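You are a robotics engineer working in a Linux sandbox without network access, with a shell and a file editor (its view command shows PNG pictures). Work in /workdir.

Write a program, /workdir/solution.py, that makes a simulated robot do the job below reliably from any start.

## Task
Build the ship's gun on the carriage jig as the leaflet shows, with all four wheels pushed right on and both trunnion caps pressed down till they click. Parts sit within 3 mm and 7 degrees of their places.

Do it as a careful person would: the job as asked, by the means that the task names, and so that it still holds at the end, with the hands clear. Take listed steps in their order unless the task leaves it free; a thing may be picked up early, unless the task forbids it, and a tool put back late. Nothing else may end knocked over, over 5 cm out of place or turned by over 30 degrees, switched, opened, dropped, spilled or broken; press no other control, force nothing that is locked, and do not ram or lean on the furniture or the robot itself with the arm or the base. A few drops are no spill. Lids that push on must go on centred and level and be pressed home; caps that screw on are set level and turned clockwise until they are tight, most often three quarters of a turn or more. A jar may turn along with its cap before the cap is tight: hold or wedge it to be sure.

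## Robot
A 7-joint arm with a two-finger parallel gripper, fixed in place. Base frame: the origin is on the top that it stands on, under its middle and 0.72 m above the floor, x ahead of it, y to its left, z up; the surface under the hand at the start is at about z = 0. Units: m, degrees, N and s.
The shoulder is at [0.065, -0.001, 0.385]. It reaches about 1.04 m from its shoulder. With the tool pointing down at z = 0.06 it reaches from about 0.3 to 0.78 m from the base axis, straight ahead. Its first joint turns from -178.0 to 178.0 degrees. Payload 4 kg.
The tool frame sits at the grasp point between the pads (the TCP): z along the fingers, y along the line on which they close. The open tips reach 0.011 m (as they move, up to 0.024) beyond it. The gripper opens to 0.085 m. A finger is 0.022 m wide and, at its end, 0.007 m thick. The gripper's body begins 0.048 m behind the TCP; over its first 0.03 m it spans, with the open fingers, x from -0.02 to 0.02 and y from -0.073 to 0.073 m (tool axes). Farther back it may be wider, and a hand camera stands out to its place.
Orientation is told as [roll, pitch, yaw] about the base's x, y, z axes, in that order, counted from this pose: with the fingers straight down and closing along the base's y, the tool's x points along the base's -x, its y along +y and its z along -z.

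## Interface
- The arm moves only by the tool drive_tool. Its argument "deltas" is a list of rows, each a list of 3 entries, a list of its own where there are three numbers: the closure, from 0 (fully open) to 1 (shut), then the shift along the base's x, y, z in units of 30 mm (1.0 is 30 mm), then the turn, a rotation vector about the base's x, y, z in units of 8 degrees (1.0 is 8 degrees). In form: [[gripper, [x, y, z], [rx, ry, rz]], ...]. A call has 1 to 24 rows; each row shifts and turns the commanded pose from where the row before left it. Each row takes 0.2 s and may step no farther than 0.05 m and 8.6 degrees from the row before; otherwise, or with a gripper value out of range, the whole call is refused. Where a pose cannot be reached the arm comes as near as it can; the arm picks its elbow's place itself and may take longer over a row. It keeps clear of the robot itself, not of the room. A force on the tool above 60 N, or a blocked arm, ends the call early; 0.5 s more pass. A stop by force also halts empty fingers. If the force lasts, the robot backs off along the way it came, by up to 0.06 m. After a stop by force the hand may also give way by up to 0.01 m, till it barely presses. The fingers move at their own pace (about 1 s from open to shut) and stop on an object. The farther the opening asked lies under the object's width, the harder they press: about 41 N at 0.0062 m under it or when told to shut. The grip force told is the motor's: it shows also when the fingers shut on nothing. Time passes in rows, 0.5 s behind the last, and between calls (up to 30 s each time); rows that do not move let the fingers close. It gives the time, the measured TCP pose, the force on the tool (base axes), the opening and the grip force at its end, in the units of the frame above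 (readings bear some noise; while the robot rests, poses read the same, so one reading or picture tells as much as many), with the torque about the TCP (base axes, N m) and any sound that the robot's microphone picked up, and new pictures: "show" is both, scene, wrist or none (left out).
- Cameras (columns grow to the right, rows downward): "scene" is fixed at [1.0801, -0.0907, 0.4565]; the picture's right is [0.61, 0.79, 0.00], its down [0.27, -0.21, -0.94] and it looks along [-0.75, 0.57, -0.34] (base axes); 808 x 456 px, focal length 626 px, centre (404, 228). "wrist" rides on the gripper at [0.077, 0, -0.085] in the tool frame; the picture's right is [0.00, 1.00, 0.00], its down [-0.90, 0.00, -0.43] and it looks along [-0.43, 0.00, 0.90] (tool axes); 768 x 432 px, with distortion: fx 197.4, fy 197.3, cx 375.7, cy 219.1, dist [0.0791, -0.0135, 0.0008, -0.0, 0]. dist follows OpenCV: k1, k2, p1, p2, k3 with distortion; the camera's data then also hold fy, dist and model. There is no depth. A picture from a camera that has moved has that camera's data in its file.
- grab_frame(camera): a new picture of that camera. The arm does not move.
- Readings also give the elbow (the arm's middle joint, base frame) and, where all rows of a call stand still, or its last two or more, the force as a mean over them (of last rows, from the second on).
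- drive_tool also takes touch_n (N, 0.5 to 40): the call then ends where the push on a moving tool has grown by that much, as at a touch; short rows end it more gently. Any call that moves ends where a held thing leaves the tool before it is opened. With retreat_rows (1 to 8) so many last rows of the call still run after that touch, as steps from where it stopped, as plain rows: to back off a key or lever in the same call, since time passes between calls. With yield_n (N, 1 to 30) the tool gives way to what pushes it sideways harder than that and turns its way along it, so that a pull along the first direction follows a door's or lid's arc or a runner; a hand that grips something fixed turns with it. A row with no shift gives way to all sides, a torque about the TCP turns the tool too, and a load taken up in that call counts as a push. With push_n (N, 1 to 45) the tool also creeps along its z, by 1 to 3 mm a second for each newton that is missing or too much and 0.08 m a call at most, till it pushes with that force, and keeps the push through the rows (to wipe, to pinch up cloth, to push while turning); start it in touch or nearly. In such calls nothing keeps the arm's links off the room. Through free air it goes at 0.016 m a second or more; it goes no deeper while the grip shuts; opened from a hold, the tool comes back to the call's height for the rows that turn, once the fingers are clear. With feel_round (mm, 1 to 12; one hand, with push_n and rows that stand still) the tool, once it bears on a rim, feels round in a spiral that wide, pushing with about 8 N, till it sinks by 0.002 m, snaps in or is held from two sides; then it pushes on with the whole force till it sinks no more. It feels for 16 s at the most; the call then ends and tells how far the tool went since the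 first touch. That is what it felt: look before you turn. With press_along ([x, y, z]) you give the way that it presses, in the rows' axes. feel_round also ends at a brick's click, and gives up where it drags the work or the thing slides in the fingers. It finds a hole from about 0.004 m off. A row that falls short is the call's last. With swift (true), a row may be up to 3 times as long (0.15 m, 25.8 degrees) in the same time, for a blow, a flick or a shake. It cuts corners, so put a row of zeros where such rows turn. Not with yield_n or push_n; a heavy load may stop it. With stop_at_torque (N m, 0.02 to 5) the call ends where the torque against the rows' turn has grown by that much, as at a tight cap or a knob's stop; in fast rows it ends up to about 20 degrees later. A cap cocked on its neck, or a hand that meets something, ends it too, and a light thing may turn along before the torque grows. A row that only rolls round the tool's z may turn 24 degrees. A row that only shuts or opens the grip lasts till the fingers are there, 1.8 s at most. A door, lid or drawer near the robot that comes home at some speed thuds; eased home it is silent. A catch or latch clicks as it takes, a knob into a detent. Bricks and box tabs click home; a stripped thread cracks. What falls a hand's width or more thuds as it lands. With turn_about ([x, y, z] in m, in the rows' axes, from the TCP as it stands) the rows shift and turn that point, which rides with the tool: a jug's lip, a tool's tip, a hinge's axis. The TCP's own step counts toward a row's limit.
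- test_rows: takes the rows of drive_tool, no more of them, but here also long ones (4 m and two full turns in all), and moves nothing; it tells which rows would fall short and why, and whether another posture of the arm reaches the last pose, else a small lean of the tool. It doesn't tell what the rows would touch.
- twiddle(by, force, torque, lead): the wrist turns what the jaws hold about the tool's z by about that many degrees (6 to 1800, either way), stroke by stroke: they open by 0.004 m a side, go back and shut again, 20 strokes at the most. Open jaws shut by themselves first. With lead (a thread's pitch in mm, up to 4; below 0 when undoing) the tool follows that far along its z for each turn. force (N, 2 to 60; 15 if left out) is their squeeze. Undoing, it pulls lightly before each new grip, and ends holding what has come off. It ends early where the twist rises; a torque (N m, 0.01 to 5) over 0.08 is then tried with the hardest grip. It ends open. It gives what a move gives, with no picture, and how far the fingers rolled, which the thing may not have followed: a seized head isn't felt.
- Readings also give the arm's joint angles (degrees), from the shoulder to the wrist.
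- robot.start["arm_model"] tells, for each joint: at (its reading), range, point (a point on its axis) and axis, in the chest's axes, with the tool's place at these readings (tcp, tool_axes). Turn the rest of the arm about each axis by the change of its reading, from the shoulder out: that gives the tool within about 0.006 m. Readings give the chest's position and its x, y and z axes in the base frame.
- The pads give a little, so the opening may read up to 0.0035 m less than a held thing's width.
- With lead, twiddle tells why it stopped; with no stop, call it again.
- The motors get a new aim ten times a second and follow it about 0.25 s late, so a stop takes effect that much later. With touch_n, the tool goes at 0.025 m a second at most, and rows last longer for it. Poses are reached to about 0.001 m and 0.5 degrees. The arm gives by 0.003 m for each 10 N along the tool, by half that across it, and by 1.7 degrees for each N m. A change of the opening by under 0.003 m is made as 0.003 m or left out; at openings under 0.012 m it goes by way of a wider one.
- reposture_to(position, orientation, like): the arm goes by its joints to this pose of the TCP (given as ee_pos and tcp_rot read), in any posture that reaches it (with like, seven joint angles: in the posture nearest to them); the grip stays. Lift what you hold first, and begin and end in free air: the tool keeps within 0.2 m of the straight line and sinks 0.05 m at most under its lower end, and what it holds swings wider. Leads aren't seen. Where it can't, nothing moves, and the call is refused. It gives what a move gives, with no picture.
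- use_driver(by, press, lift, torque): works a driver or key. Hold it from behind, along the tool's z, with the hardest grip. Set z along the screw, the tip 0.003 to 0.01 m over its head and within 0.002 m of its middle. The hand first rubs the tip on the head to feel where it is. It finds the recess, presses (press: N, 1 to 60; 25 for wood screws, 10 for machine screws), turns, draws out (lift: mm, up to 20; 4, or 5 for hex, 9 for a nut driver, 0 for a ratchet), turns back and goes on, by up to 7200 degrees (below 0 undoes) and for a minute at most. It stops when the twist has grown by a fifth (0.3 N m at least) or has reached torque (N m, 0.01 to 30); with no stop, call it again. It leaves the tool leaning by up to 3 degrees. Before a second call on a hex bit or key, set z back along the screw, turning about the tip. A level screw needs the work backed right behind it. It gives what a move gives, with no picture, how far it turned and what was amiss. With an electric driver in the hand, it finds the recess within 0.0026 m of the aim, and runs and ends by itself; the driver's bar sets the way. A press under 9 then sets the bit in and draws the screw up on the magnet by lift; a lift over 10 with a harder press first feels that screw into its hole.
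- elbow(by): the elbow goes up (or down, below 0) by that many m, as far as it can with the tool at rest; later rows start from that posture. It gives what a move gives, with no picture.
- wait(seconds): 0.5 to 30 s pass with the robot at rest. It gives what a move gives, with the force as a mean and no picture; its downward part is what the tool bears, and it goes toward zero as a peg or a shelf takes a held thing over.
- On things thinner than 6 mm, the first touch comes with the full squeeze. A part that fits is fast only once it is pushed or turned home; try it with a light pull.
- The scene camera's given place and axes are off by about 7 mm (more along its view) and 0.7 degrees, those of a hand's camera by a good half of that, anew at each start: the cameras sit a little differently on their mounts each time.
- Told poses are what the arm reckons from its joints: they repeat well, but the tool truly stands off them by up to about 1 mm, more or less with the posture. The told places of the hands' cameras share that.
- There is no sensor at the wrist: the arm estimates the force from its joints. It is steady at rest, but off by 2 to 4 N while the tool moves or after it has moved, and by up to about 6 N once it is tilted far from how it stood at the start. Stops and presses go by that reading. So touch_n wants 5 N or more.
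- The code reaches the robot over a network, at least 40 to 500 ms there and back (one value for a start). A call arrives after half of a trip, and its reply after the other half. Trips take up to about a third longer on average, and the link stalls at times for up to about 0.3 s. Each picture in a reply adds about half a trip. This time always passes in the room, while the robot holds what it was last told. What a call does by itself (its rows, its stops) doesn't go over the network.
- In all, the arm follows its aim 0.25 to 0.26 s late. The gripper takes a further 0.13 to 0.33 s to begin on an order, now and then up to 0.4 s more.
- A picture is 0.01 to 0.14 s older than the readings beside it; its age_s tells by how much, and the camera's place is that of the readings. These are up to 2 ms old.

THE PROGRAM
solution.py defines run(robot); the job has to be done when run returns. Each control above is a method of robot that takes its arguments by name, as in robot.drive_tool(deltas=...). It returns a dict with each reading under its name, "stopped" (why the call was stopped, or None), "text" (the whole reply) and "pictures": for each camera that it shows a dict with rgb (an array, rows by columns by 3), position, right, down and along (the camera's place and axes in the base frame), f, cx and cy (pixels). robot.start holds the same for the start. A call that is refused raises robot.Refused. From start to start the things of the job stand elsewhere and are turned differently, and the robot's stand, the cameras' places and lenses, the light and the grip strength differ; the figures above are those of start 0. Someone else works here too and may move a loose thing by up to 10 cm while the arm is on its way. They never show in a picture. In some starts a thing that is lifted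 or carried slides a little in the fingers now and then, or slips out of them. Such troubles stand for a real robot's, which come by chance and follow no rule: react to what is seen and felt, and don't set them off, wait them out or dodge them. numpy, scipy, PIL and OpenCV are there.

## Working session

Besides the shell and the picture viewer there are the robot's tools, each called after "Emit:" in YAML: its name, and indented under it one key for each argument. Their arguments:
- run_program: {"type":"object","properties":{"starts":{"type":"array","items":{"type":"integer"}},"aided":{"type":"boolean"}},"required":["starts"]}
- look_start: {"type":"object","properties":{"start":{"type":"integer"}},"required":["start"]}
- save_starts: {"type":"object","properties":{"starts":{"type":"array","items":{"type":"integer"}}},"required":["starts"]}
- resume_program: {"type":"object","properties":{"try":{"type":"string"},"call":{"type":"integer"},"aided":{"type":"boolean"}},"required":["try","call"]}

Start 0 reads:
time: 0.0
ee_pos: [0.122, 0.5118, 0.2793]
tcp_rot: [0.1, 0.0, 0.0]
contact_force: [0.0, 0.0, 0.0]
torque: [0.0, 0.0, 0.0]
finger_gap: 0.0851
gripper_force: 0.1
joint angles: [77.7, 34.6, -8.7, 83.0, 5.6, 62.7, 92.6]
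elbow: [0.116, 0.2309, 0.7319]
chest position: [0.0001, -0.0001, 0.3846]
chest axes: [[1.0, -0.0002, 0.0], [0.0002, 1.0, 0.0], [0.0, 0.0, 1.0]]
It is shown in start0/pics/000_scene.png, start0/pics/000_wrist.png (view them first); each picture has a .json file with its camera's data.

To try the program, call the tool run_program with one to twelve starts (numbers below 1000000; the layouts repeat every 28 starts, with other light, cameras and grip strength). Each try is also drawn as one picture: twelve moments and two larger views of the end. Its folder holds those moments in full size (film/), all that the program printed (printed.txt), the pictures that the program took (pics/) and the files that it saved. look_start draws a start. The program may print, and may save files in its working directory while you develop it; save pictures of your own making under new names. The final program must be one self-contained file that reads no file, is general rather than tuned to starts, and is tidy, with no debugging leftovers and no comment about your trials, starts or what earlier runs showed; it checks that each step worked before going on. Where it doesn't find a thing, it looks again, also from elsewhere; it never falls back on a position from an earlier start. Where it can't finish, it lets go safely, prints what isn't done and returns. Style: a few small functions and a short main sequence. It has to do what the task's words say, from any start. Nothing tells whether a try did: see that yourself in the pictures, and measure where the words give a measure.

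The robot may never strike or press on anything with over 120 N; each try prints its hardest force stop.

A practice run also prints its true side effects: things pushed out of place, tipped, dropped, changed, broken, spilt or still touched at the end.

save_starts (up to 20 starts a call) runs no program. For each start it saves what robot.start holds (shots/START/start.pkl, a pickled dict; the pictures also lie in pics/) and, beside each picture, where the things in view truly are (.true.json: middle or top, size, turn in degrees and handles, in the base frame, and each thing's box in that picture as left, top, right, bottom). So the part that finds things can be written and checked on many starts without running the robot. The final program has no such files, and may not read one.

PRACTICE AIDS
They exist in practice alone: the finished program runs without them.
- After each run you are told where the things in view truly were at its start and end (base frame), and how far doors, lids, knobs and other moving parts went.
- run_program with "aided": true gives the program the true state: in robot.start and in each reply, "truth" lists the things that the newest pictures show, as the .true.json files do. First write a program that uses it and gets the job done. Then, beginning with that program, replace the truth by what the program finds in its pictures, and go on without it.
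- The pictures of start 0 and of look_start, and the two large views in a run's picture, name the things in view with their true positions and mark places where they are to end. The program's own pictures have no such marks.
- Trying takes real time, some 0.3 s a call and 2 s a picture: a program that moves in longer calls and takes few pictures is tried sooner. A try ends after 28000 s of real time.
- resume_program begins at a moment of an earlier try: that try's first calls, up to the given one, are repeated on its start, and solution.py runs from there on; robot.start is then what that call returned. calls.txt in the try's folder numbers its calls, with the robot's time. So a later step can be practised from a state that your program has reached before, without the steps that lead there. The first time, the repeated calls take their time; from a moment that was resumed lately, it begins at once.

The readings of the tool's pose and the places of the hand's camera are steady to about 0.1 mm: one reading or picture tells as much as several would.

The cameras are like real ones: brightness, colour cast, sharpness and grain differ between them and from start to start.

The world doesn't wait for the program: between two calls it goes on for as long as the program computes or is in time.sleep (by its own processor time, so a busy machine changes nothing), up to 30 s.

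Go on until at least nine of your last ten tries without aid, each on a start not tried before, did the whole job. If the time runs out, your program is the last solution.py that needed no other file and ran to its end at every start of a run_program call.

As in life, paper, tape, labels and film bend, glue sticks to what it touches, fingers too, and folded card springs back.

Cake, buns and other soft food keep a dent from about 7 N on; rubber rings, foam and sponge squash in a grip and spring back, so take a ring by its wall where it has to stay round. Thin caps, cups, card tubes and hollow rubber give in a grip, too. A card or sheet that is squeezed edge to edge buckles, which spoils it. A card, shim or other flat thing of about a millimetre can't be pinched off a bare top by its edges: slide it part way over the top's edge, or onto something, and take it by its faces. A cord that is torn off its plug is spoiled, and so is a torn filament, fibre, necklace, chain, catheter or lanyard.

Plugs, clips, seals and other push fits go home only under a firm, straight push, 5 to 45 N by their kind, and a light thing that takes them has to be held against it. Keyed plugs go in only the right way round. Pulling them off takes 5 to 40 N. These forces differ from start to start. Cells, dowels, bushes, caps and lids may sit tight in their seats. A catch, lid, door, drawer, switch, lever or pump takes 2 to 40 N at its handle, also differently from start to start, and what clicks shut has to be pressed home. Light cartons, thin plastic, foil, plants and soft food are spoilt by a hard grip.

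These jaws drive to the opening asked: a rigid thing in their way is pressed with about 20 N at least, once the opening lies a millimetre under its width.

```bash
cd /workdir; ls -laR . | head -50; cat start0/pics/*.json; nproc; free -g; python3 -c "import cv2, scipy, numpy; print(cv2.__version__, scipy.__version__, numpy.__version__)"; pip list 2>/dev/null
```

```text
.:
total 16
drwxr-xr-x  4 agent agent 4096 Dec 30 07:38 .
drwxr-xr-x 22 root  root  4096 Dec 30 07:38 ..
drwxr-xr-x  2 agent agent 4096 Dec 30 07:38 pics
drwxr-xr-x  3 agent agent 4096 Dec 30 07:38 start0

./pics:
total 8
drwxr-xr-x 2 agent agent 4096 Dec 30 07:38 .
drwxr-xr-x 4 agent agent 4096 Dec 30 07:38 ..

./start0:
total 12
drwxr-xr-x 3 agent agent 4096 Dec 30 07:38 .
drwxr-xr-x 4 agent agent 4096 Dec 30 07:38 ..
drwxr-xr-x 2 agent agent 4096 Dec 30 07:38 pics

./start0/pics:
total 992
drwxr-xr-x 2 agent agent   4096 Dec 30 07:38 .
drwxr-xr-x 3 agent agent   4096 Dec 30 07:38 ..
-rw-r--r-- 1 agent agent    198 Jan  1  1970 000_scene.json
-rw-r--r-- 1 agent agent 517186 Jan  1  1970 000_scene.png
-rw-r--r-- 1 agent agent    272 Jan  1  1970 000_wrist.json
-rw-r--r-- 1 agent agent 478444 Jan  1  1970 000_wrist.png
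{"position": [1.0801, -0.0907, 0.4565], "right": [0.6085, 0.7936, 0.0], "down": [0.2704, -0.2074, -0.9401], "along": [-0.7461, 0.5721, -0.3408], "f": 626.4, "cx": 404.0, "cy": 228.0, "age_s": 0.108}{"position": [0.0444, 0.5119, 0.3645], "right": [-0.0013, 1.0, 0.0031], "down": [0.9026, -0.0002, 0.4305], "along": [0.4305, 0.0033, -0.9026], "f": 197.4, "cx": 375.7, "cy": 219.1, "fy": 197.3, "dist": [0.0791, -0.0135, 0.0008, -0.0, 0], "model": "radial", "age_s": 0.108}2
               total        used        free      shared  buff/cache   available
Mem:               3           0           3           0           0           3
Swap:              0           0           0
4.12.0 1.16.1 2.3.5
```

View /workdir/start0/pics/000_scene.png

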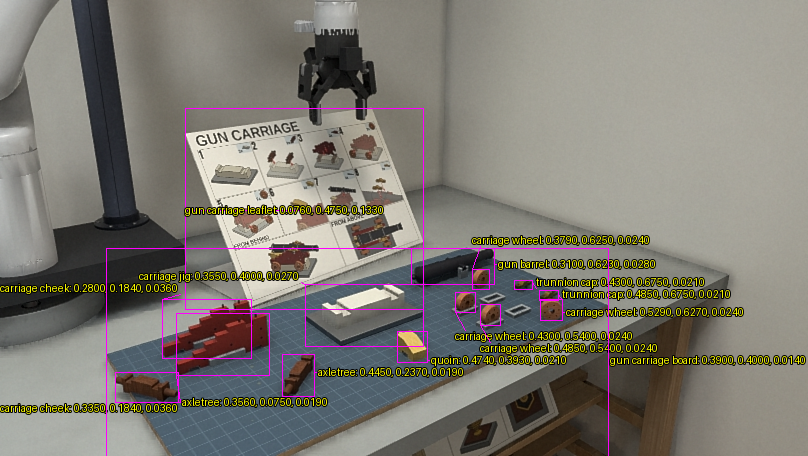

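View /workdir/start0/pics/000_wrist.png

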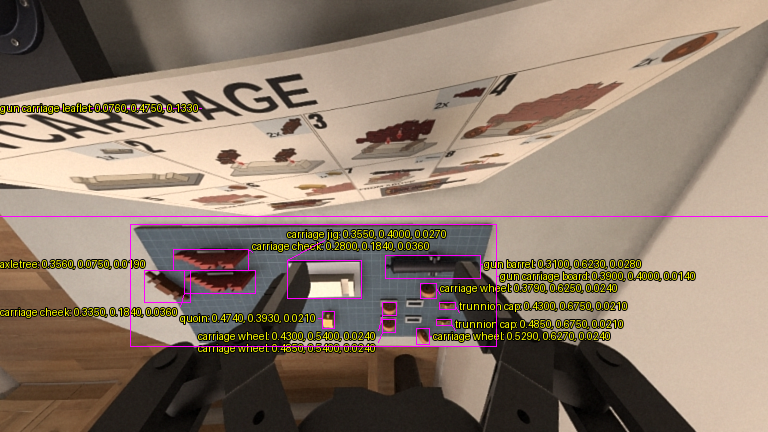

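Emit:
save_starts:
  starts: [0,1,2,3,4,5,6,7,8,9,10,11,12,13]

```text
shots/0: start.pkl, pics/000_scene.true.json, pics/000_wrist.true.json
shots/1: start.pkl, pics/000_scene.true.json, pics/000_wrist.true.json
shots/2: start.pkl, pics/000_scene.true.json, pics/000_wrist.true.json
shots/3: start.pkl, pics/000_scene.true.json, pics/000_wrist.true.json
shots/4: start.pkl, pics/000_scene.true.json, pics/000_wrist.true.json
shots/5: start.pkl, pics/000_scene.true.json, pics/000_wrist.true.json
shots/6: start.pkl, pics/000_scene.true.json, pics/000_wrist.true.json
shots/7: start.pkl, pics/000_scene.true.json, pics/000_wrist.true.json
shots/8: start.pkl, pics/000_scene.true.json, pics/000_wrist.true.json
shots/9: start.pkl, pics/000_scene.true.json, pics/000_wrist.true.json
shots/10: start.pkl, pics/000_scene.true.json, pics/000_wrist.true.json
shots/11: start.pkl, pics/000_scene.true.json, pics/000_wrist.true.json
shots/12: start.pkl, pics/000_scene.true.json, pics/000_wrist.true.json
shots/13: start.pkl, pics/000_scene.true.json, pics/000_wrist.true.json
```

Emit:
look_start:
  start: 1

```text
time: 0.0
ee_pos: [0.496, 0.2302, 0.3378]
tcp_rot: [0.0, 0.0, 0.0]
contact_force: [0.0, 0.0, 0.0]
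torque: [0.0, 0.0, 0.0]
finger_gap: 0.0851
gripper_force: 0.1
joint angles: [8.7, 31.7, -31.5, 81.3, 16.8, 71.6, 138.4]
elbow: [0.2771, 0.027, 0.7439]
chest position: [0.0, 0.0001, 0.3846]
chest axes: [[1.0, 0.0, 0.0], [0.0, 1.0, 0.0], [0.0, 0.0, 1.0]]
pictures: runs/002_start1/pics/000_scene.png, runs/002_start1/pics/000_wrist.png
```

```bash
cd /workdir; ls -R shots/0; cat shots/0/pics/000_scene.true.json; echo; python3 -c "
import pickle
d=pickle.load(open('shots/0/start.pkl','rb'))
for k,v in d.items():
    if k=='pictures':
        for c,p in v.items():
            print(c,{a:(b if a!='rgb' else b.shape) for a,b in p.items()})
    else: print(k,v)
"
```

```text
shots/0:
pics
start.pkl

shots/0/pics:
000_scene.json
000_scene.png
000_scene.true.json
000_wrist.json
000_wrist.png
000_wrist.true.json
{"time_s": 0.0, "things": [{"name": "axletree", "centre": [0.356, 0.075, 0.019], "size": [0.014, 0.09, 0.02], "yaw": -58.0, "tilt": 0, "foot_top_z": [0.009, 0.029], "box": [115, 372, 178, 402]}, {"name": "carriage cheek", "centre": [0.28, 0.184, 0.036], "size": [0.126, 0.009, 0.053], "yaw": 90.0, "tilt": 0, "foot_top_z": [0.009, 0.062], "box": [162, 299, 251, 358]}, {"name": "axletree", "centre": [0.445, 0.237, 0.019], "size": [0.014, 0.09, 0.02], "yaw": 39.0, "tilt": 0, "foot_top_z": [0.009, 0.029], "box": [282, 354, 314, 396]}, {"name": "carriage cheek", "centre": [0.335, 0.184, 0.036], "size": [0.126, 0.009, 0.053], "yaw": 90.0, "tilt": 0, "foot_top_z": [0.009, 0.062], "box": [176, 313, 269, 375]}, {"name": "carriage wheel", "centre": [0.43, 0.54, 0.024], "size": [0.031, 0.01, 0.031], "yaw": 90.0, "tilt": 0, "foot_top_z": [0.009, 0.04], "box": [455, 292, 475, 312]}, {"name": "carriage wheel", "centre": [0.379, 0.625, 0.024], "size": [0.031, 0.01, 0.031], "yaw": -86.0, "tilt":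 0, "foot_top_z": [0.009, 0.04], "box": [472, 269, 489, 289]}, {"name": "carriage wheel", "centre": [0.485, 0.54, 0.024], "size": [0.031, 0.01, 0.031], "yaw": 90.0, "tilt": 0, "foot_top_z": [0.009, 0.04], "box": [480, 304, 500, 325]}, {"name": "carriage wheel", "centre": [0.529, 0.627, 0.024], "size": [0.031, 0.01, 0.031], "yaw": 49.0, "tilt": 0, "foot_top_z": [0.009, 0.04], "box": [540, 299, 562, 320]}, {"name": "quoin", "centre": [0.474, 0.393, 0.021], "size": [0.05, 0.022, 0.023], "yaw": -6.0, "tilt": 0, "foot_top_z": [0.009, 0.032], "box": [397, 331, 427, 362]}, {"name": "gun barrel", "centre": [0.31, 0.623, 0.028], "size": [0.189, 0.048, 0.03], "yaw": 90.0, "tilt": 0, "foot_top_z": [0.013, 0.043], "box": [411, 248, 494, 284]}, {"name": "trunnion cap", "centre": [0.43, 0.675, 0.021], "size": [0.034, 0.009, 0.01], "yaw": 90.0, "tilt": 0, "foot_top_z": [0.016, 0.026], "box": [514, 280, 532, 289]}, {"name": "trunnion cap", "centre": [0.485, 0.675, 0.021], "size": [0.034, 0.009, 0.01], "yaw": 90.0, "tilt": 0, "foot_top_z": [0.016, 0.026], "box": [539, 290, 558, 300]}, {"name": "gun carriage leaflet", "centre": [0.076, 0.475, 0.133], "size": [0.42, 0.193, 0.265], "yaw": 99.0, "tilt": 0, "foot_top_z": [0.0, 0.265], "box": [185, 108, 423, 309]}, {"name": "carriage jig", "centre": [0.355, 0.4, 0.027], "size": [0.15, 0.1, 0.035], "yaw": 90.0, "tilt": 0, "foot_top_z": [0.009, 0.044], "box": [305, 284, 423, 346]}, {"name": "gun carriage board", "centre": [0.39, 0.4, 0.014], "size": [0.68, 0.33, 0.028], "yaw": 90.0, "tilt": 0, "foot_top_z": [0.0, 0.028], "box": [106, 248, 608, 456]}]}
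stopped None
text time: 0.0
ee_pos: [0.122, 0.5118, 0.2793]
tcp_rot: [0.1, 0.0, 0.0]
contact_force: [0.0, 0.0, 0.0]
torque: [0.0, 0.0, 0.0]
finger_gap: 0.0851
gripper_force: 0.1
joint angles: [77.7, 34.6, -8.7, 83.0, 5.6, 62.7, 92.6]
elbow: [0.116, 0.2309, 0.7319]
chest position: [0.0001, -0.0001, 0.3846]
chest axes: [[1.0, -0.0002, 0.0], [0.0002, 1.0, 0.0], [0.0, 0.0, 1.0]]
time 0.0
ee_pos [0.122, 0.5118, 0.2793]
tcp_rot [0.1, 0.0, 0.0]
contact_force [0.0, 0.0, 0.0]
torque [0.0, 0.0, 0.0]
finger_gap 0.0851
gripper_force 0.1
joint angles [77.7, 34.6, -8.7, 83.0, 5.6, 62.7, 92.6]
elbow [0.116, 0.2309, 0.7319]
chest position [0.0001, -0.0001, 0.3846]
chest axes [[1.0, -0.0002, 0.0], [0.0002, 1.0, 0.0], [0.0, 0.0, 1.0]]
scene {'position': array([ 1.0801, -0.0907,  0.4565]), 'right': array([0.6085, 0.7936, 0.    ]), 'down': array([ 0.2704, -0.2074, -0.9401]), 'along': array([-0.7461,  0.5721, -0.3408]), 'f': 626.4, 'cx': 404.0, 'cy': 228.0, 'age_s': 0.108, 'rgb': (456, 808, 3)}
wrist {'position': array([0.0444, 0.5119, 0.3645]), 'right': array([-0.0013,  1.    ,  0.0031]), 'down': array([ 9.026e-01, -2.000e-04,  4.305e-01]), 'along': array([ 0.4305,  0.0033, -0.9026]), 'f': 197.4, 'cx': 375.7, 'cy': 219.1, 'fy': 197.3, 'dist': array([ 0.0791, -0.0135,  0.0008, -0.    ,  0.    ]), 'model': 'radial', 'age_s': 0.108, 'rgb': (432, 768, 3)}
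arm_model {'at': [77.67, 34.57, -8.74, 83.05, 5.56, 62.68, 92.55], 'range': [[-175.0, 175.0], [-126.0, 126.0], [-175.0, 175.0], [2.0, 145.0], [-175.0, 175.0], [-117.0, 117.0], [-175.0, 175.0]], 'point': [[0.06, 0.0, -0.1283], [0.0653, -0.0011, 0.0], [0.097, 0.1141, 0.1733], [0.1161, 0.2313, 0.347], [0.1181, 0.4171, 0.2523], [0.1221, 0.5112, 0.2039], [0.122, 0.5116, 0.0365]], 'axis': [[0.0, 0.0, 1.0], [-0.9769, 0.2135, 0.0], [-0.1212, -0.5543, -0.8234], [-0.9923, 0.0888, 0.0862], [-0.0398, -0.8886, 0.457], [-0.999, 0.0448, 0.0001], [0.0, -0.0022, 1.0]], 'slides': [False, False, False, False, False, False, False], 'tcp': [0.122, 0.5119, -0.1056], 'tool_axes': [[-1.0, 0.0003, 0.0], [0.0003, 1.0, 0.0022], [0.0, 0.0022, -1.0]]}
```

View /workdir/runs/002_start1/pics/000_scene.png

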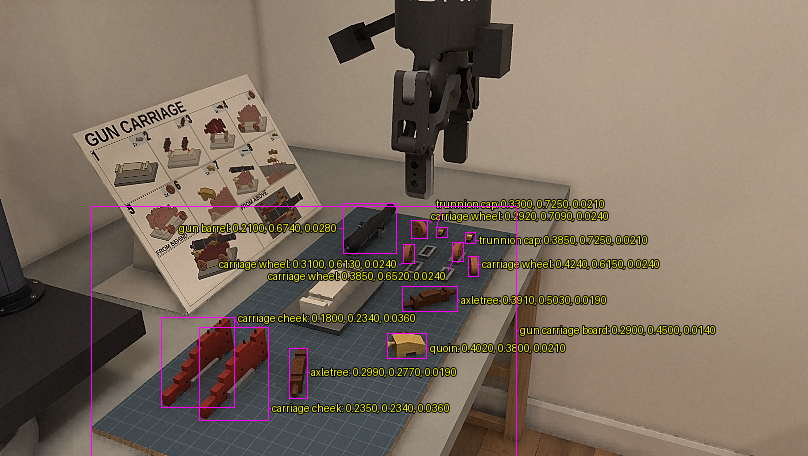

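View /workdir/runs/002_start1/pics/000_wrist.png

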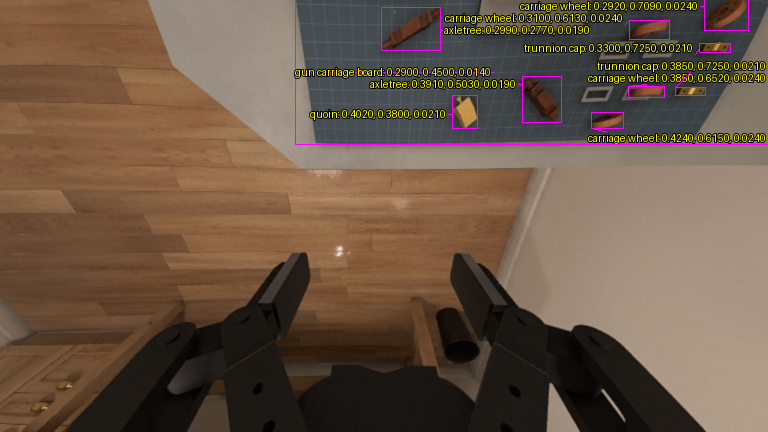

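Emit:
save_starts:
  starts: [14,15,16,17,18,19,20,21,22,23,24,25,26,27]

```text
shots/14: start.pkl, pics/000_scene.true.json, pics/000_wrist.true.json
shots/15: start.pkl, pics/000_scene.true.json, pics/000_wrist.true.json
shots/16: start.pkl, pics/000_scene.true.json, pics/000_wrist.true.json
shots/17: start.pkl, pics/000_scene.true.json, pics/000_wrist.true.json
shots/18: start.pkl, pics/000_scene.true.json, pics/000_wrist.true.json
shots/19: start.pkl, pics/000_scene.true.json, pics/000_wrist.true.json
shots/20: start.pkl, pics/000_scene.true.json, pics/000_wrist.true.json
shots/21: start.pkl, pics/000_scene.true.json, pics/000_wrist.true.json
shots/22: start.pkl, pics/000_scene.true.json, pics/000_wrist.true.json
shots/23: start.pkl, pics/000_scene.true.json, pics/000_wrist.true.json
shots/24: start.pkl, pics/000_scene.true.json, pics/000_wrist.true.json
shots/25: start.pkl, pics/000_scene.true.json, pics/000_wrist.true.json
shots/26: start.pkl, pics/000_scene.true.json, pics/000_wrist.true.json
shots/27: start.pkl, pics/000_scene.true.json, pics/000_wrist.true.json
```

```bash
cd /workdir; cat > tab.py <<'E'
import json,pickle,sys,numpy as np
for s in range(28):
    d=pickle.load(open(f'shots/{s}/start.pkl','rb'))
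    th={}
    L=json.load(open(f'shots/{s}/pics/000_scene.true.json'))['things']
    for t in json.load(open(f'shots/{s}/pics/000_wrist.true.json'))['things']:
        if not any(u['centre']==t['centre'] for u in L): L.append(t)
    p=d['pictures']['scene']
    print('==',s,d['ee_pos'],d['tcp_rot'],d['joint angles'],'cam',p['position'],p['f'],p['rgb'].shape, d['pictures']['wrist']['f'], d['chest position'])
    for t in sorted(L,key=lambda t:t['name']):
        print('   ',t['name'],t['centre'],t['size'],t['yaw'],t['tilt'])
E
python3 tab.py | head -150
```

```text
== 0 [0.122, 0.5118, 0.2793] [0.1, 0.0, 0.0] [77.7, 34.6, -8.7, 83.0, 5.6, 62.7, 92.6] cam [ 1.0801 -0.0907  0.4565] 626.4 (456, 808, 3) 197.4 [0.0001, -0.0001, 0.3846]
    axletree [0.356, 0.075, 0.019] [0.014, 0.09, 0.02] -58.0 0
    axletree [0.445, 0.237, 0.019] [0.014, 0.09, 0.02] 39.0 0
    carriage cheek [0.28, 0.184, 0.036] [0.126, 0.009, 0.053] 90.0 0
    carriage cheek [0.335, 0.184, 0.036] [0.126, 0.009, 0.053] 90.0 0
    carriage jig [0.355, 0.4, 0.027] [0.15, 0.1, 0.035] 90.0 0
    carriage wheel [0.43, 0.54, 0.024] [0.031, 0.01, 0.031] 90.0 0
    carriage wheel [0.379, 0.625, 0.024] [0.031, 0.01, 0.031] -86.0 0
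    carriage wheel [0.485, 0.54, 0.024] [0.031, 0.01, 0.031] 90.0 0
    carriage wheel [0.529, 0.627, 0.024] [0.031, 0.01, 0.031] 49.0 0
    gun barrel [0.31, 0.623, 0.028] [0.189, 0.048, 0.03] 90.0 0
    gun carriage board [0.39, 0.4, 0.014] [0.68, 0.33, 0.028] 90.0 0
    gun carriage leaflet [0.076, 0.475, 0.133] [0.42, 0.193, 0.265] 99.0 0
    quoin [0.474, 0.393, 0.021] [0.05, 0.022, 0.023] -6.0 0
    trunnion cap [0.43, 0.675, 0.021] [0.034, 0.009, 0.01] 90.0 0
    trunnion cap [0.485, 0.675, 0.021] [0.034, 0.009, 0.01] 90.0 0
== 1 [0.496, 0.2302, 0.3378] [0.0, 0.0, 0.0] [8.7, 31.7, -31.5, 81.3, 16.8, 71.6, 138.4] cam [ 0.6724 -0.2608  0.5214] 626.4 (456, 808, 3) 197.4 [0.0, 0.0001, 0.3846]
    axletree [0.391, 0.503, 0.019] [0.014, 0.09, 0.02] -40.0 0
    axletree [0.299, 0.277, 0.019] [0.014, 0.09, 0.02] -155.0 0
    carriage cheek [0.18, 0.234, 0.036] [0.126, 0.009, 0.053] 90.0 0
    carriage cheek [0.235, 0.234, 0.036] [0.126, 0.009, 0.053] 90.0 0
    carriage wheel [0.31, 0.613, 0.024] [0.031, 0.01, 0.031] -84.0 0
    carriage wheel [0.292, 0.709, 0.024] [0.031, 0.01, 0.031] -23.0 0
    carriage wheel [0.424, 0.615, 0.024] [0.031, 0.01, 0.031] -64.0 0
    carriage wheel [0.385, 0.652, 0.024] [0.031, 0.01, 0.031] 90.0 0
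    gun barrel [0.21, 0.674, 0.028] [0.189, 0.048, 0.03] 90.0 0
    gun carriage board [0.29, 0.45, 0.014] [0.68, 0.33, 0.028] 90.0 0
    quoin [0.402, 0.38, 0.021] [0.05, 0.022, 0.023] 40.0 0
    trunnion cap [0.33, 0.725, 0.021] [0.034, 0.009, 0.01] 90.0 0
    trunnion cap [0.385, 0.725, 0.021] [0.034, 0.009, 0.01] 90.0 0
== 2 [-0.0055, 0.4264, 0.2529] [0.0, 0.0, -0.1] [91.2, 27.1, -10.4, 102.4, 6.1, 50.9, 75.6] cam [ 0.6626 -0.2739  0.4199] 577.6 (456, 808, 3) 197.4 [-0.0001, 0.0001, 0.3847]
    axletree [0.478, 0.535, 0.007] [0.014, 0.09, 0.02] 17.0 90
    axletree [0.424, 0.409, 0.019] [0.014, 0.09, 0.02] -44.0 0
    carriage cheek [0.18, 0.234, 0.036] [0.126, 0.009, 0.053] 90.0 0
    carriage cheek [0.235, 0.234, 0.036] [0.126, 0.009, 0.053] 90.0 0
    carriage jig [0.255, 0.45, 0.027] [0.15, 0.1, 0.035] 90.0 0
    carriage wheel [0.33, 0.59, 0.024] [0.031, 0.01, 0.031] 90.0 0
    carriage wheel [0.293, 0.662, 0.024] [0.031, 0.01, 0.031] 85.0 0
    carriage wheel [0.385, 0.59, 0.024] [0.031, 0.01, 0.031] 90.0 0
    carriage wheel [0.441, 0.7, 0.024] [0.031, 0.01, 0.031] -60.0 0
    gun barrel [0.21, 0.673, 0.028] [0.189, 0.048, 0.03] 90.0 0
    gun carriage board [0.29, 0.45, 0.014] [0.68, 0.33, 0.028] 90.0 0
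    gun carriage leaflet [-0.026, 0.496, 0.133] [0.42, 0.193, 0.265] 93.0 0
    quoin [0.387, 0.174, 0.021] [0.05, 0.022, 0.023] 67.0 0
    trunnion cap [0.33, 0.725, 0.021] [0.034, 0.009, 0.01] 90.0 0
    trunnion cap [0.385, 0.725, 0.021] [0.034, 0.009, 0.01] 90.0 0
== 3 [0.0327, 0.4941, 0.3304] [0.1, 0.0, -0.1] [88.3, 29.0, -7.5, 82.5, 3.9, 68.7, 83.7] cam [ 0.9792 -0.255   0.3557] 626.4 (456, 808, 3) 197.4 [0.0, 0.0001, 0.3848]
    axletree [0.454, 0.089, 0.015] [0.014, 0.09, 0.02] 178.0 10
    axletree [0.425, 0.409, 0.019] [0.014, 0.09, 0.02] 19.0 0
    carriage cheek [0.23, 0.234, 0.036] [0.126, 0.009, 0.053] 90.0 0
    carriage cheek [0.285, 0.234, 0.036] [0.126, 0.009, 0.053] 90.0 0
    carriage jig [0.305, 0.45, 0.027] [0.15, 0.1, 0.035] 90.0 0
    carriage wheel [0.38, 0.59, 0.024] [0.031, 0.01, 0.031] 90.0 0
    carriage wheel [0.38, 0.652, 0.024] [0.031, 0.01, 0.031] 90.0 0
    carriage wheel [0.435, 0.59, 0.024] [0.031, 0.01, 0.031] 90.0 0
    carriage wheel [0.482, 0.701, 0.024] [0.031, 0.01, 0.031] 158.0 0
    gun barrel [0.26, 0.673, 0.028] [0.189, 0.048, 0.03] 90.0 0
    gun carriage board [0.34, 0.45, 0.014] [0.68, 0.33, 0.028] 90.0 0
    gun carriage leaflet [0.045, 0.453, 0.133] [0.42, 0.193, 0.265] 88.0 0
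    quoin [0.501, 0.216, 0.021] [0.05, 0.022, 0.023] -99.0 0
    trunnion cap [0.38, 0.725, 0.021] [0.034, 0.009, 0.01] 90.0 0
    trunnion cap [0.435, 0.725, 0.021] [0.034, 0.009, 0.01] 90.0 0
== 4 [0.5434, 0.0163, 0.2671] [0.0, 0.0, 0.0] [31.6, 37.4, 48.7, 92.4, -30.5, 64.3, -155.1] cam [1.2471 1.305  0.5769] 626.4 (456, 808, 3) 197.4 [0.0001, 0.0, 0.3846]
    axletree [0.706, 0.497, 0.019] [0.014, 0.09, 0.02] -80.0 0
    axletree [0.586, 0.58, 0.019] [0.014, 0.09, 0.02] -126.0 0
    carriage cheek [0.616, 0.33, 0.036] [0.126, 0.009, 0.053] -180.0 0
    carriage cheek [0.616, 0.385, 0.036] [0.126, 0.009, 0.053] -180.0 0
    carriage wheel [0.237, 0.445, 0.024] [0.031, 0.01, 0.031] -24.0 0
    carriage wheel [0.198, 0.48, 0.024] [0.031, 0.01, 0.031] 180.0 0
    carriage wheel [0.239, 0.64, 0.005] [0.031, 0.01, 0.031] 164.0 90
    carriage wheel [0.198, 0.535, 0.024] [0.031, 0.01, 0.031] 180.0 0
    gun barrel [0.176, 0.36, 0.028] [0.189, 0.048, 0.03] -180.0 0
    gun carriage leaflet [0.501, 0.138, 0.133] [0.42, 0.193, 0.265] -176.0 0
    quoin [0.399, 0.584, 0.021] [0.05, 0.022, 0.023] -142.0 0
    trunnion cap [0.125, 0.48, 0.021] [0.034, 0.009, 0.01] 180.0 0
    trunnion cap [0.125, 0.535, 0.021] [0.034, 0.009, 0.01] 180.0 0
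== 5 [0.2943, 0.4565, 0.2772] [0.0, 0.0, 0.0] [58.0, 34.4, -7.8, 83.6, 5.0, 62.4, 113.3] cam [ 1.3143 -0.4141  0.5341] 626.4 (456, 808, 3) 197.4 [0.0, -0.0001, 0.3847]
    axletree [0.44, 0.412, 0.019] [0.014, 0.09, 0.02] -129.0 0
    axletree [0.492, 0.141, 0.019] [0.014, 0.09, 0.02] 36.0 0
    carriage cheek [0.23, 0.184, 0.036] [0.126, 0.009, 0.053] 90.0 0
    carriage cheek [0.285, 0.184, 0.036] [0.126, 0.009, 0.053] 90.0 0
    carriage jig [0.305, 0.4, 0.027] [0.15, 0.1, 0.035] 90.0 0
    carriage wheel [0.38, 0.54, 0.024] [0.031, 0.01, 0.031] 90.0 0
    carriage wheel [0.349, 0.612, 0.024] [0.031, 0.01, 0.031] 122.0 0
    carriage wheel [0.435, 0.54, 0.024] [0.031, 0.01, 0.031] 90.0 0
    carriage wheel [0.492, 0.636, 0.024] [0.031, 0.01, 0.031] 29.0 0
    gun barrel [0.224, 0.594, 0.023] [0.189, 0.048, 0.03] 128.0 24
    gun carriage board [0.34, 0.4, 0.014] [0.68, 0.33, 0.028] 90.0 0
    gun carriage leaflet [0.012, 0.515, 0.133] [0.42, 0.193, 0.265] 95.0 0
    quoin [0.445, 0.053, 0.016] [0.05, 0.022, 0.023] 56.0 18
    trunnion cap [0.38, 0.675, 0.021] [0.034, 0.009, 0.01] 90.0 0
    trunnion cap [0.435, 0.675, 0.021] [0.034, 0.009, 0.01] 90.0 0
== 6 [0.1188, 0.4443, 0.3411] [0.0, 0.0, 0.0] [78.4, 22.4, -5.5, 90.8, 2.3, 66.8, 95.5] cam [ 0.6161 -0.2531  0.4446] 626.4 (456, 808, 3) 197.4 [0.0001, 0.0001, 0.3847]
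    axletree [0.342, 0.311, 0.019] [0.014, 0.09, 0.02] 31.0 0
    axletree [0.225, 0.281, 0.019] [0.014, 0.09, 0.02] 177.0 0
    carriage cheek [0.13, 0.234, 0.036] [0.126, 0.009, 0.053] 90.0 0
    carriage cheek [0.185, 0.234, 0.036] [0.126, 0.009, 0.053] 90.0 0
    carriage jig [0.205, 0.45, 0.027] [0.15, 0.1, 0.035] 90.0 0
    carriage wheel [0.28, 0.59, 0.024] [0.031, 0.01, 0.031] 90.0 0
    carriage wheel [0.28, 0.652, 0.024] [0.031, 0.01, 0.031] 90.0 0
    carriage wheel [0.335, 0.59, 0.024] [0.031, 0.01, 0.031] 90.0 0
    carriage wheel [0.335, 0.652, 0.024] [0.031, 0.01, 0.031] 90.0 0
    gun barrel [0.16, 0.673, 0.028] [0.189, 0.048, 0.03] 90.0 0
    gun carriage board [0.24, 0.45, 0.014] [0.68, 0.33, 0.028] 90.0 0
    gun carriage leaflet [-0.081, 0.559, 0.133] [0.42, 0.193, 0.265] 86.0 0
    quoin [0.426, 0.361, 0.012] [0.05, 0.022, 0.023] 38.0 0
    trunnion cap [0.28, 0.725, 0.021] [0.034, 0.009, 0.01] 90.0 0
    trunnion cap [0.335, 0.725, 0.021] [0.034, 0.009, 0.01] 90.0 0
== 7 [0.1365, 0.4277, 0.3152] [-0.1, 0.0, 0.0] [75.6, 22.4, -5.7, 96.2, 2.5, 61.6, 97.9] cam [ 0.9451 -0.1237  0.3836] 626.4 (456, 808, 3) 197.4 [-0.0002, -0.0001, 0.3847]
    axletree [0.362, 0.24, 0.019] [0.014, 0.09, 0.02] 67.0 0
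    axletree [0.274, 0.154, 0.019] [0.014, 0.09, 0.02] 172.0 0
    carriage cheek [0.18, 0.234, 0.036] [0.126, 0.009, 0.053] 90.0 0
    carriage cheek [0.235, 0.234, 0.036] [0.126, 0.009, 0.053] 90.0 0
    carriage jig [0.255, 0.45, 0.027] [0.15, 0.1, 0.035] 90.0 0
    carriage wheel [0.33, 0.59, 0.024] [0.031, 0.01, 0.031] 90.0 0
    carriage wheel [0.275, 0.686, 0.024] [0.031, 0.01, 0.031] -108.0 0
    carriage wheel [0.385, 0.59, 0.024] [0.031, 0.01, 0.031] 90.0 0
    carriage wheel [0.416, 0.66, 0.024] [0.031, 0.01, 0.031] 86.0 0
    gun barrel [0.21, 0.673, 0.028] [0.189, 0.048, 0.03] 90.0 0
    gun carriage board [0.29, 0.45, 0.014] [0.68, 0.33, 0.028] 90.0 0
    gun carriage leaflet [-0.033, 0.433, 0.133] [0.42, 0.193, 0.265] 91.0 0
    quoin [0.445, 0.241, 0.021] [0.05, 0.022, 0.023] -147.0 0
    trunnion cap [0.33, 0.725, 0.021] [0.034, 0.009, 0.01] 90.0 0
    trunnion cap [0.385, 0.725, 0.021] [0.034, 0.009, 0.01] 90.0 0
== 8 [0.0552, 0.4564, 0.3326] [0.0, 0.0, -0.1] [86.9, 23.9, -5.1, 90.1, 2.2, 66.0, 87.4] cam [ 0.5247 -0.4044  0.3456] 626.4 (456, 808, 3) 197.4 [0.0001, 0.0001, 0.3849]
    axletree [0.416, 0.312, 0.007] [0.014, 0.09, 0.02] -173.0 90
    axletree [0.202, 0.111, 0.019] [0.014, 0.09, 0.02] 107.0 0
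    carriage cheek [0.13, 0.234, 0.036] [0.126, 0.009, 0.053] 90.0 0
    carriage cheek [0.185, 0.234, 0.036] [0.126, 0.009, 0.053] 90.0 0
    carriage jig [0.205, 0.45, 0.027] [0.15, 0.1, 0.035] 90.0 0
    carriage wheel [0.28, 0.59, 0.024] [0.031, 0.01, 0.031] 90.0 0
    carriage wheel [0.247, 0.71, 0.024] [0.031, 0.01, 0.031] -148.0 0
    carriage wheel [0.396, 0.608, 0.024] [0.031, 0.01, 0.031] 111.0 0
    carriage wheel [0.335, 0.652, 0.024] [0.031, 0.01, 0.031] 90.0 0
    gun barrel [0.16, 0.673, 0.028] [0.189, 0.048, 0.03] 90.0 0
    gun carriage board [0.24, 0.45, 0.014] [0.68, 0.33, 0.028] 90.0 0
    gun carriage leaflet [-0.057, 0.527, 0.133] [0.42, 0.193, 0.265] 92.0 0
    quoin [0.33, 0.355, 0.021] [0.05, 0.022, 0.023] 93.0 0
    trunnion cap [0.28, 0.725, 0.021] [0.034, 0.009, 0.01] 90.0 0
    trunnion cap [0.335, 0.725, 0.021] [0.034, 0.009, 0.01] 90.0 0
== 9 [0.5387, 0.0752, 0.3532] [0.1, -0.1, 0.0] [-18.4, 33.6, -46.3, 81.1, 24.3, 75.6, 150.9] cam [1.0228 0.9798 0.5337] 616.8 (456, 808, 3) 197.4 [0.0, 0.0, 0.3848]
    axletree [0.468, 0.599, 0.017] [0.014, 0.09, 0.02] -37.0 8
    axletree [0.54, 0.452, 0.019] [0.014, 0.09, 0.02] 94.0 0
    carriage cheek [0.616, 0.33, 0.036] [0.126, 0.009, 0.053] 180.0 0
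    carriage cheek [0.616, 0.385, 0.036] [0.126, 0.009, 0.053] 180.0 0
    carriage wheel [0.26, 0.48, 0.024] [0.031, 0.01, 0.031] 180.0 0
    carriage wheel [0.154, 0.446, 0.024] [0.031, 0.01, 0.031] 163.0 0
    carriage wheel [0.26, 0.535, 0.024] [0.031, 0.01, 0.031] 180.0 0
    carriage wheel [0.198, 0.535, 0.024] [0.031, 0.01, 0.031] 180.0 0
    gun barrel [0.417, 0.311, 0.022] [0.189, 0.048, 0.03] -179.0 21Traceback (most recent call last):
  File "/workdir/tab.py", line 11, in <module>
    print('   ',t['name'],t['centre'],t['size'],t['yaw'],t['tilt'])
    ~~~~~^^^^^^^^^^^^^^^^^^^^^^^^^^^^^^^^^^^^^^^^^^^^^^^^^^^^^^^^^^
BrokenPipeError: [Errno 32] Broken pipe
```

```bash
cd /workdir; cat > tab.py <<'E'
import json,pickle,sys,numpy as np
def things(s):
    L=json.load(open(f'shots/{s}/pics/000_scene.true.json'))['things']
    for t in json.load(open(f'shots/{s}/pics/000_wrist.true.json'))['things']:
        if not any(u['centre']==t['centre'] for u in L): L.append(t)
    return L
if __name__=='__main__':
  for s in range(28):
    d=pickle.load(open(f'shots/{s}/start.pkl','rb'))
    L=things(s)
    N={t['name']:t for t in L}
    ch=[t for t in L if t['name']=='carriage cheek']
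    if 'gun carriage board' in N:
        b=N['gun carriage board']; c=np.array(b['centre'][:2]); y=b['yaw']
    else:
        cp=[t for t in L if t['name']=='trunnion cap']
        y=cp[0]['yaw']; R=np.array([[np.cos(np.radians(y)),-np.sin(np.radians(y))],[np.sin(np.radians(y)),np.cos(np.radians(y))]])
        c=np.mean([t['centre'][:2] for t in cp],0)-R@[0.275,-0.0675]
    R=np.array([[np.cos(np.radians(y)),-np.sin(np.radians(y))],[np.sin(np.radians(y)),np.cos(np.radians(y))]])
    p=d['pictures']['scene']
    print('==',s,'board',c.round(3),y,'ee',np.round(d['ee_pos'],2),'cam',p['position'].round(2),len(L))
    o=''
    for t in sorted(L,key=lambda t:t['name']):
        q=R.T@(np.array(t['centre'][:2])-c)*1000
        n=t['name'].split()[-1]
        if n=='board': continue
        key=(n,round(q[0]),round(q[1]))
        yy=(t['yaw']-y+180)%360-180
        if n in('cheek','cap','jig','barrel','wheel') and yy==0 and t['tilt']==0: 
            if n in ('wheel',): o+=' w'
            elif n in('cheek','cap','jig','barrel'): o+=f" {n[:2]}({q[0]:.0f},{q[1]:.0f})" if s<2 else ' '+n[:2]
            continue
        o+=f" {n[:4]}({q[0]:.0f},{q[1]:.0f},{t['centre'][2]*1000:.0f};{yy:.0f},t{t['tilt']})"
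    print('   ',o)
E
python3 tab.py
```

```text
== 0 board [0.39 0.4 ] 90.0 ee [0.12 0.51 0.28] cam [ 1.08 -0.09  0.46] 15
     axle(-325,34,19;-148,t0) axle(-163,-55,19;-51,t0) ch(-216,110) ch(-216,55) ji(-0,35) w whee(225,11,24;-176,t0) w whee(227,-139,24;-41,t0) ba(223,80) leaf(75,314,133;9,t0) quoi(-7,-84,21;-96,t0) ca(275,-40) ca(275,-95)
== 1 board [0.29 0.45] 90.0 ee [0.5  0.23 0.34] cam [ 0.67 -0.26  0.52] 13
     axle(53,-101,19;-130,t0) axle(-173,-9,19;115,t0) ch(-216,110) ch(-216,55) whee(163,-20,24;-174,t0) whee(259,-2,24;-113,t0) whee(165,-134,24;-154,t0) w ba(224,80) quoi(-70,-112,21;-50,t0) ca(275,-40) ca(275,-95)
== 2 board [0.29 0.45] 90.0 ee [-0.01  0.43  0.25] cam [ 0.66 -0.27  0.42] 15
     axle(85,-188,7;-73,t90) axle(-41,-134,19;-134,t0) ch ch ji w whee(212,-3,24;-5,t0) w whee(250,-151,24;-150,t0) ba leaf(46,316,133;3,t0) quoi(-276,-97,21;-23,t0) ca ca
== 3 board [0.34 0.45] 90.0 ee [0.03 0.49 0.33] cam [ 0.98 -0.26  0.36] 15
     axle(-361,-114,15;88,t10) axle(-41,-85,19;-71,t0) ch ch ji w w w whee(251,-142,24;68,t0) ba leaf(3,295,133;-2,t0) quoi(-234,-161,21;171,t0) ca ca
== 4 board [0.4  0.44] 180.0 ee [0.54 0.02 0.27] cam [1.25 1.3  0.58] 13
     axle(-306,-57,19;100,t0) axle(-186,-140,19;54,t0) ch ch whee(163,-5,24;156,t0) w whee(161,-200,5;-16,t90) w ba leaf(-101,302,133;4,t0) quoi(1,-144,21;38,t0) ca ca
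== 5 board [0.34 0.4 ] 90.0 ee [0.29 0.46 0.28] cam [ 1.31 -0.41  0.53] 15
     axle(12,-100,19;141,t0) axle(-259,-152,19;-54,t0) ch ch ji w whee(212,-9,24;32,t0) w whee(236,-152,24;-61,t0) barr(194,116,23;38,t24) leaf(115,328,133;5,t0) quoi(-347,-105,16;-34,t18) ca ca
== 6 board [0.24 0.45] 90.0 ee [0.12 0.44 0.34] cam [ 0.62 -0.25  0.44] 15
     axle(-139,-102,19;-59,t0) axle(-169,15,19;87,t0) ch ch ji w w w w ba leaf(109,321,133;-4,t0) quoi(-89,-186,12;-52,t0) ca ca
== 7 board [0.29 0.45] 90.0 ee [0.14 0.43 0.32] cam [ 0.95 -0.12  0.38] 15
     axle(-210,-72,19;-23,t0) axle(-296,16,19;82,t0) ch ch ji w whee(236,15,24;162,t0) w whee(210,-126,24;-4,t0) ba leaf(-17,323,133;1,t0) quoi(-209,-155,21;123,t0) ca ca
== 8 board [0.24 0.45] 90.0 ee [0.06 0.46 0.33] cam [ 0.52 -0.4   0.35] 15
     axle(-138,-176,7;97,t90) axle(-339,38,19;17,t0) ch ch ji w whee(260,-7,24;122,t0) whee(158,-156,24;21,t0) w ba leaf(77,297,133;2,t0) quoi(-95,-90,21;3,t0) ca ca
== 9 board [0.4  0.44] 180.0 ee [0.54 0.08 0.35] cam [1.02 0.98 0.53] 13
     axle(-68,-159,17;143,t8) axle(-140,-12,19;-86,t0) ch ch w whee(246,-6,24;-17,t0) w w barr(-17,129,22;1,t21) leaf(-70,324,133;3,t0) quoi(-228,-154,21;73,t0) ca ca
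== 10 board [0.24 0.45] 90.0 ee [0.3  0.38 0.28] cam [ 0.54 -0.32  0.46] 15
     axle(-158,-4,19;72,t0) axle(20,-159,19;-74,t0) ch ch ji w whee(213,-11,24;120,t0) whee(180,-181,15;55,t0) whee(240,-134,24;161,t0) barr(163,142,22;176,t1) leaf(1,318,133;-4,t0) quoi(-258,-151,21;-121,t0) ca ca
== 11 board [0.34 0.4 ] 90.0 ee [0.22 0.4  0.36] cam [ 0.81 -0.36  0.36] 15
     axle(-242,-182,7;8,t90) axle(-2,-57,19;117,t0) ch ch ji whee(146,0,24;70,t0) whee(249,-13,24;11,t0) w whee(216,-124,24;-166,t0) ba leaf(91,311,133;-8,t0) quoi(-74,-130,21;101,t0) ca ca
== 12 board [0.4  0.44] 180.0 ee [0.14 0.54 0.25] cam [1.12 0.98 0.46] 14
     axle(-328,55,19;-174,t0) axle(-334,-132,17;-50,t9) ch ch ji w w w w barr(197,146,22;-173,t20) quoi(-46,-54,21;94,t0) ca ca
== 13 board [0.29 0.45] 90.0 ee [-0.03  0.46  0.29] cam [ 0.8  -0.58  0.51] 14
     axle(-44,-145,19;-13,t0) axle(-210,-142,19;76,t0) ch ch ji whee(145,-7,24;54,t0) whee(232,14,24;84,t0) whee(149,-162,24;68,t0) whee(235,-115,24;-100,t0) barr(231,130,22;169,t11) leaf(26,307,133;-2,t0) quoi(-147,-23,21;47,t0) ca
== 14 board [0.29 0.4 ] 90.0 ee [0.04 0.46 0.29] cam [ 0.74 -0.31  0.51] 15
     axle(-338,-9,16;76,t8) axle(-315,-95,19;-105,t0) ch ch ji w w w whee(218,-114,24;162,t0) ba leaf(69,318,133;-1,t0) quoi(-127,-171,19;-92,t18) ca ca
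== 15 board [ 0.523 -0.043] 135.0 ee [ 0.4  -0.37  0.34] cam [ 1.41 -0.17  0.35] 14
     axle(-327,0,17;-116,t6) axle(-42,-100,19;-120,t0) ch ch ji w w whee(111,-176,15;9,t0) whee(254,-143,24;-126,t0) barr(145,77,25;74,t11) leaf(-11,328,133;-11,t0) quoi(-163,-147,21;-80,t0) ca ca
== 16 board [0.29 0.4 ] 90.0 ee [0.46 0.35 0.27] cam [ 0.81 -0.37  0.33] 14
     axle(-14,-42,19;-97,t0) axle(-334,-103,17;-75,t7) ch ch ji whee(166,4,24;-97,t0) whee(260,3,24;80,t0) whee(164,-135,24;-144,t0) w ba quoi(-101,-100,21;-117,t0) ca ca
== 17 board [0.4  0.44] 180.0 ee [0.33 0.32 0.36] cam [1.28 0.52 0.35] 15
     axle(56,-142,19;-174,t0) axle(-93,-158,19;-89,t0) ch ch ji w w whee(153,-118,24;83,t0) whee(233,-127,24;-112,t0) barr(258,105,22;94,t11) leaf(-29,323,133;-5,t0) quoi(-293,14,21;-23,t0) ca ca
== 18 board [ 0.45 -0.24] 0.0 ee [ 0.44 -0.34  0.31] cam [-0.33 -0.64  0.46] 14
     axle(-338,6,19;11,t0) axle(-259,-60,19;-105,t0) ch ch ji whee(148,5,24;-30,t0) w w w barr(212,79,23;-174,t11) quoi(-104,9,21;97,t0) ca ca
== 19 board [0.34 0.4 ] 90.0 ee [0.22 0.46 0.3 ] cam [ 0.95 -0.29  0.45] 15
     axle(132,-149,19;-69,t0) axle(-238,-93,19;-17,t0) ch ch ji w whee(226,4,24;141,t0) w whee(229,-131,24;39,t0) ba leaf(65,293,133;-3,t0) quoi(-364,-50,11;99,t90) ca ca
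== 20 board [0.29 0.4 ] 90.0 ee [0.4  0.27 0.33] cam [ 0.81 -0.27  0.4 ] 14
     axle(-282,-17,19;-173,t0) axle(-50,-184,7;-96,t90) ch ch ji whee(165,14,24;-73,t0) whee(244,1,24;161,t0) whee(168,-149,24;-29,t0) whee(237,-141,24;-139,t0) ba quoi(-31,-71,21;-154,t0) ca ca
== 21 board [0.24 0.45] 90.0 ee [0.14 0.52 0.27] cam [ 0.71 -0.3   0.41] 15
     axle(-45,-179,15;51,t10) axle(-177,-19,19;118,t0) ch ch ji w whee(229,13,24;114,t0) w w barr(86,148,22;8,t11) leaf(6,331,133;7,t0) quoi(-293,-112,21;-176,t0) ca ca
== 22 board [0.34 0.4 ] 90.0 ee [0.43 0.24 0.28] cam [ 0.77 -0.28  0.55] 14
     axle(-222,5,19;-75,t0) axle(46,-84,19;-106,t0) ch ch ji w whee(260,3,24;-108,t0) w w barr(250,131,22;-16,t2) quoi(-252,-121,21;93,t0) ca ca
== 23 board [0.24 0.45] 90.0 ee [0.3  0.33 0.33] cam [ 0.82 -0.21  0.35] 14
     axle(57,-173,15;105,t11) axle(-168,-181,7;-92,t90) ch ch ji w whee(210,3,24;152,t0) w whee(230,-139,24;69,t0) ba quoi(-136,5,21;-124,t0) ca ca
== 24 board [0.34 0.4 ] 90.0 ee [0.54 0.01 0.3 ] cam [ 0.73 -0.48  0.36] 12
     axle(-317,-138,19;174,t0) axle(-413,11,10;-167,t0) ch ch w w w whee(210,-130,24;-175,t0) ba quoi(-265,3,21;163,t0) ca ca
== 25 board [0.488 0.078] 45.0 ee [ 0.49 -0.31  0.28] cam [ 0.29 -1.08  0.55] 12
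     axle(53,-76,19;67,t0) axle(-245,1,19;86,t0) ch ch w w whee(147,-124,24;-114,t0) whee(220,-144,24;14,t0) barr(168,77,22;117,t12) quoi(-22,-148,21;172,t0) ca ca
== 26 board [0.34 0.4 ] 90.0 ee [0.54 0.08 0.26] cam [ 1.   -0.22  0.32] 12
     axle(-173,-91,19;144,t0) axle(19,-109,19;170,t0) ch ch w whee(257,11,24;-50,t0) whee(147,-126,24;-137,t0) w ba quoi(-309,8,21;-171,t0) ca ca
== 27 board [0.4  0.34] 180.0 ee [0.4  0.17 0.3 ] cam [1.45 0.91 0.66] 15
     axle(-219,-171,15;-150,t10) axle(-65,-164,16;-38,t11) ch ch ji w whee(225,-12,24;9,t0) whee(161,-135,24;-127,t0) whee(224,-148,24;-58,t0) barr(186,96,22;-19,t11) leaf(-64,298,133;0,t0) quoi(-320,-69,21;93,t0) ca ca
```

```bash
cd /workdir; mkdir -p v; cat > crop.py <<'E'
import sys,cv2
f=sys.argv[1]; x0,y0,x1,y1=map(int,sys.argv[2:6]); s=float(sys.argv[6]); o=sys.argv[7] if len(sys.argv)>7 else 'v/c.png'
im=cv2.imread(f)[y0:y1,x0:x1]
cv2.imwrite(o,cv2.resize(im,None,fx=s,fy=s,interpolation=cv2.INTER_CUBIC))
E
python3 crop.py shots/0/pics/000_scene.png 90 90 610 430 3 v/a.png;python3 crop.py shots/6/pics/000_scene.png 50 50 650 456 2.5 v/b.png
```

```text
(no output)
```

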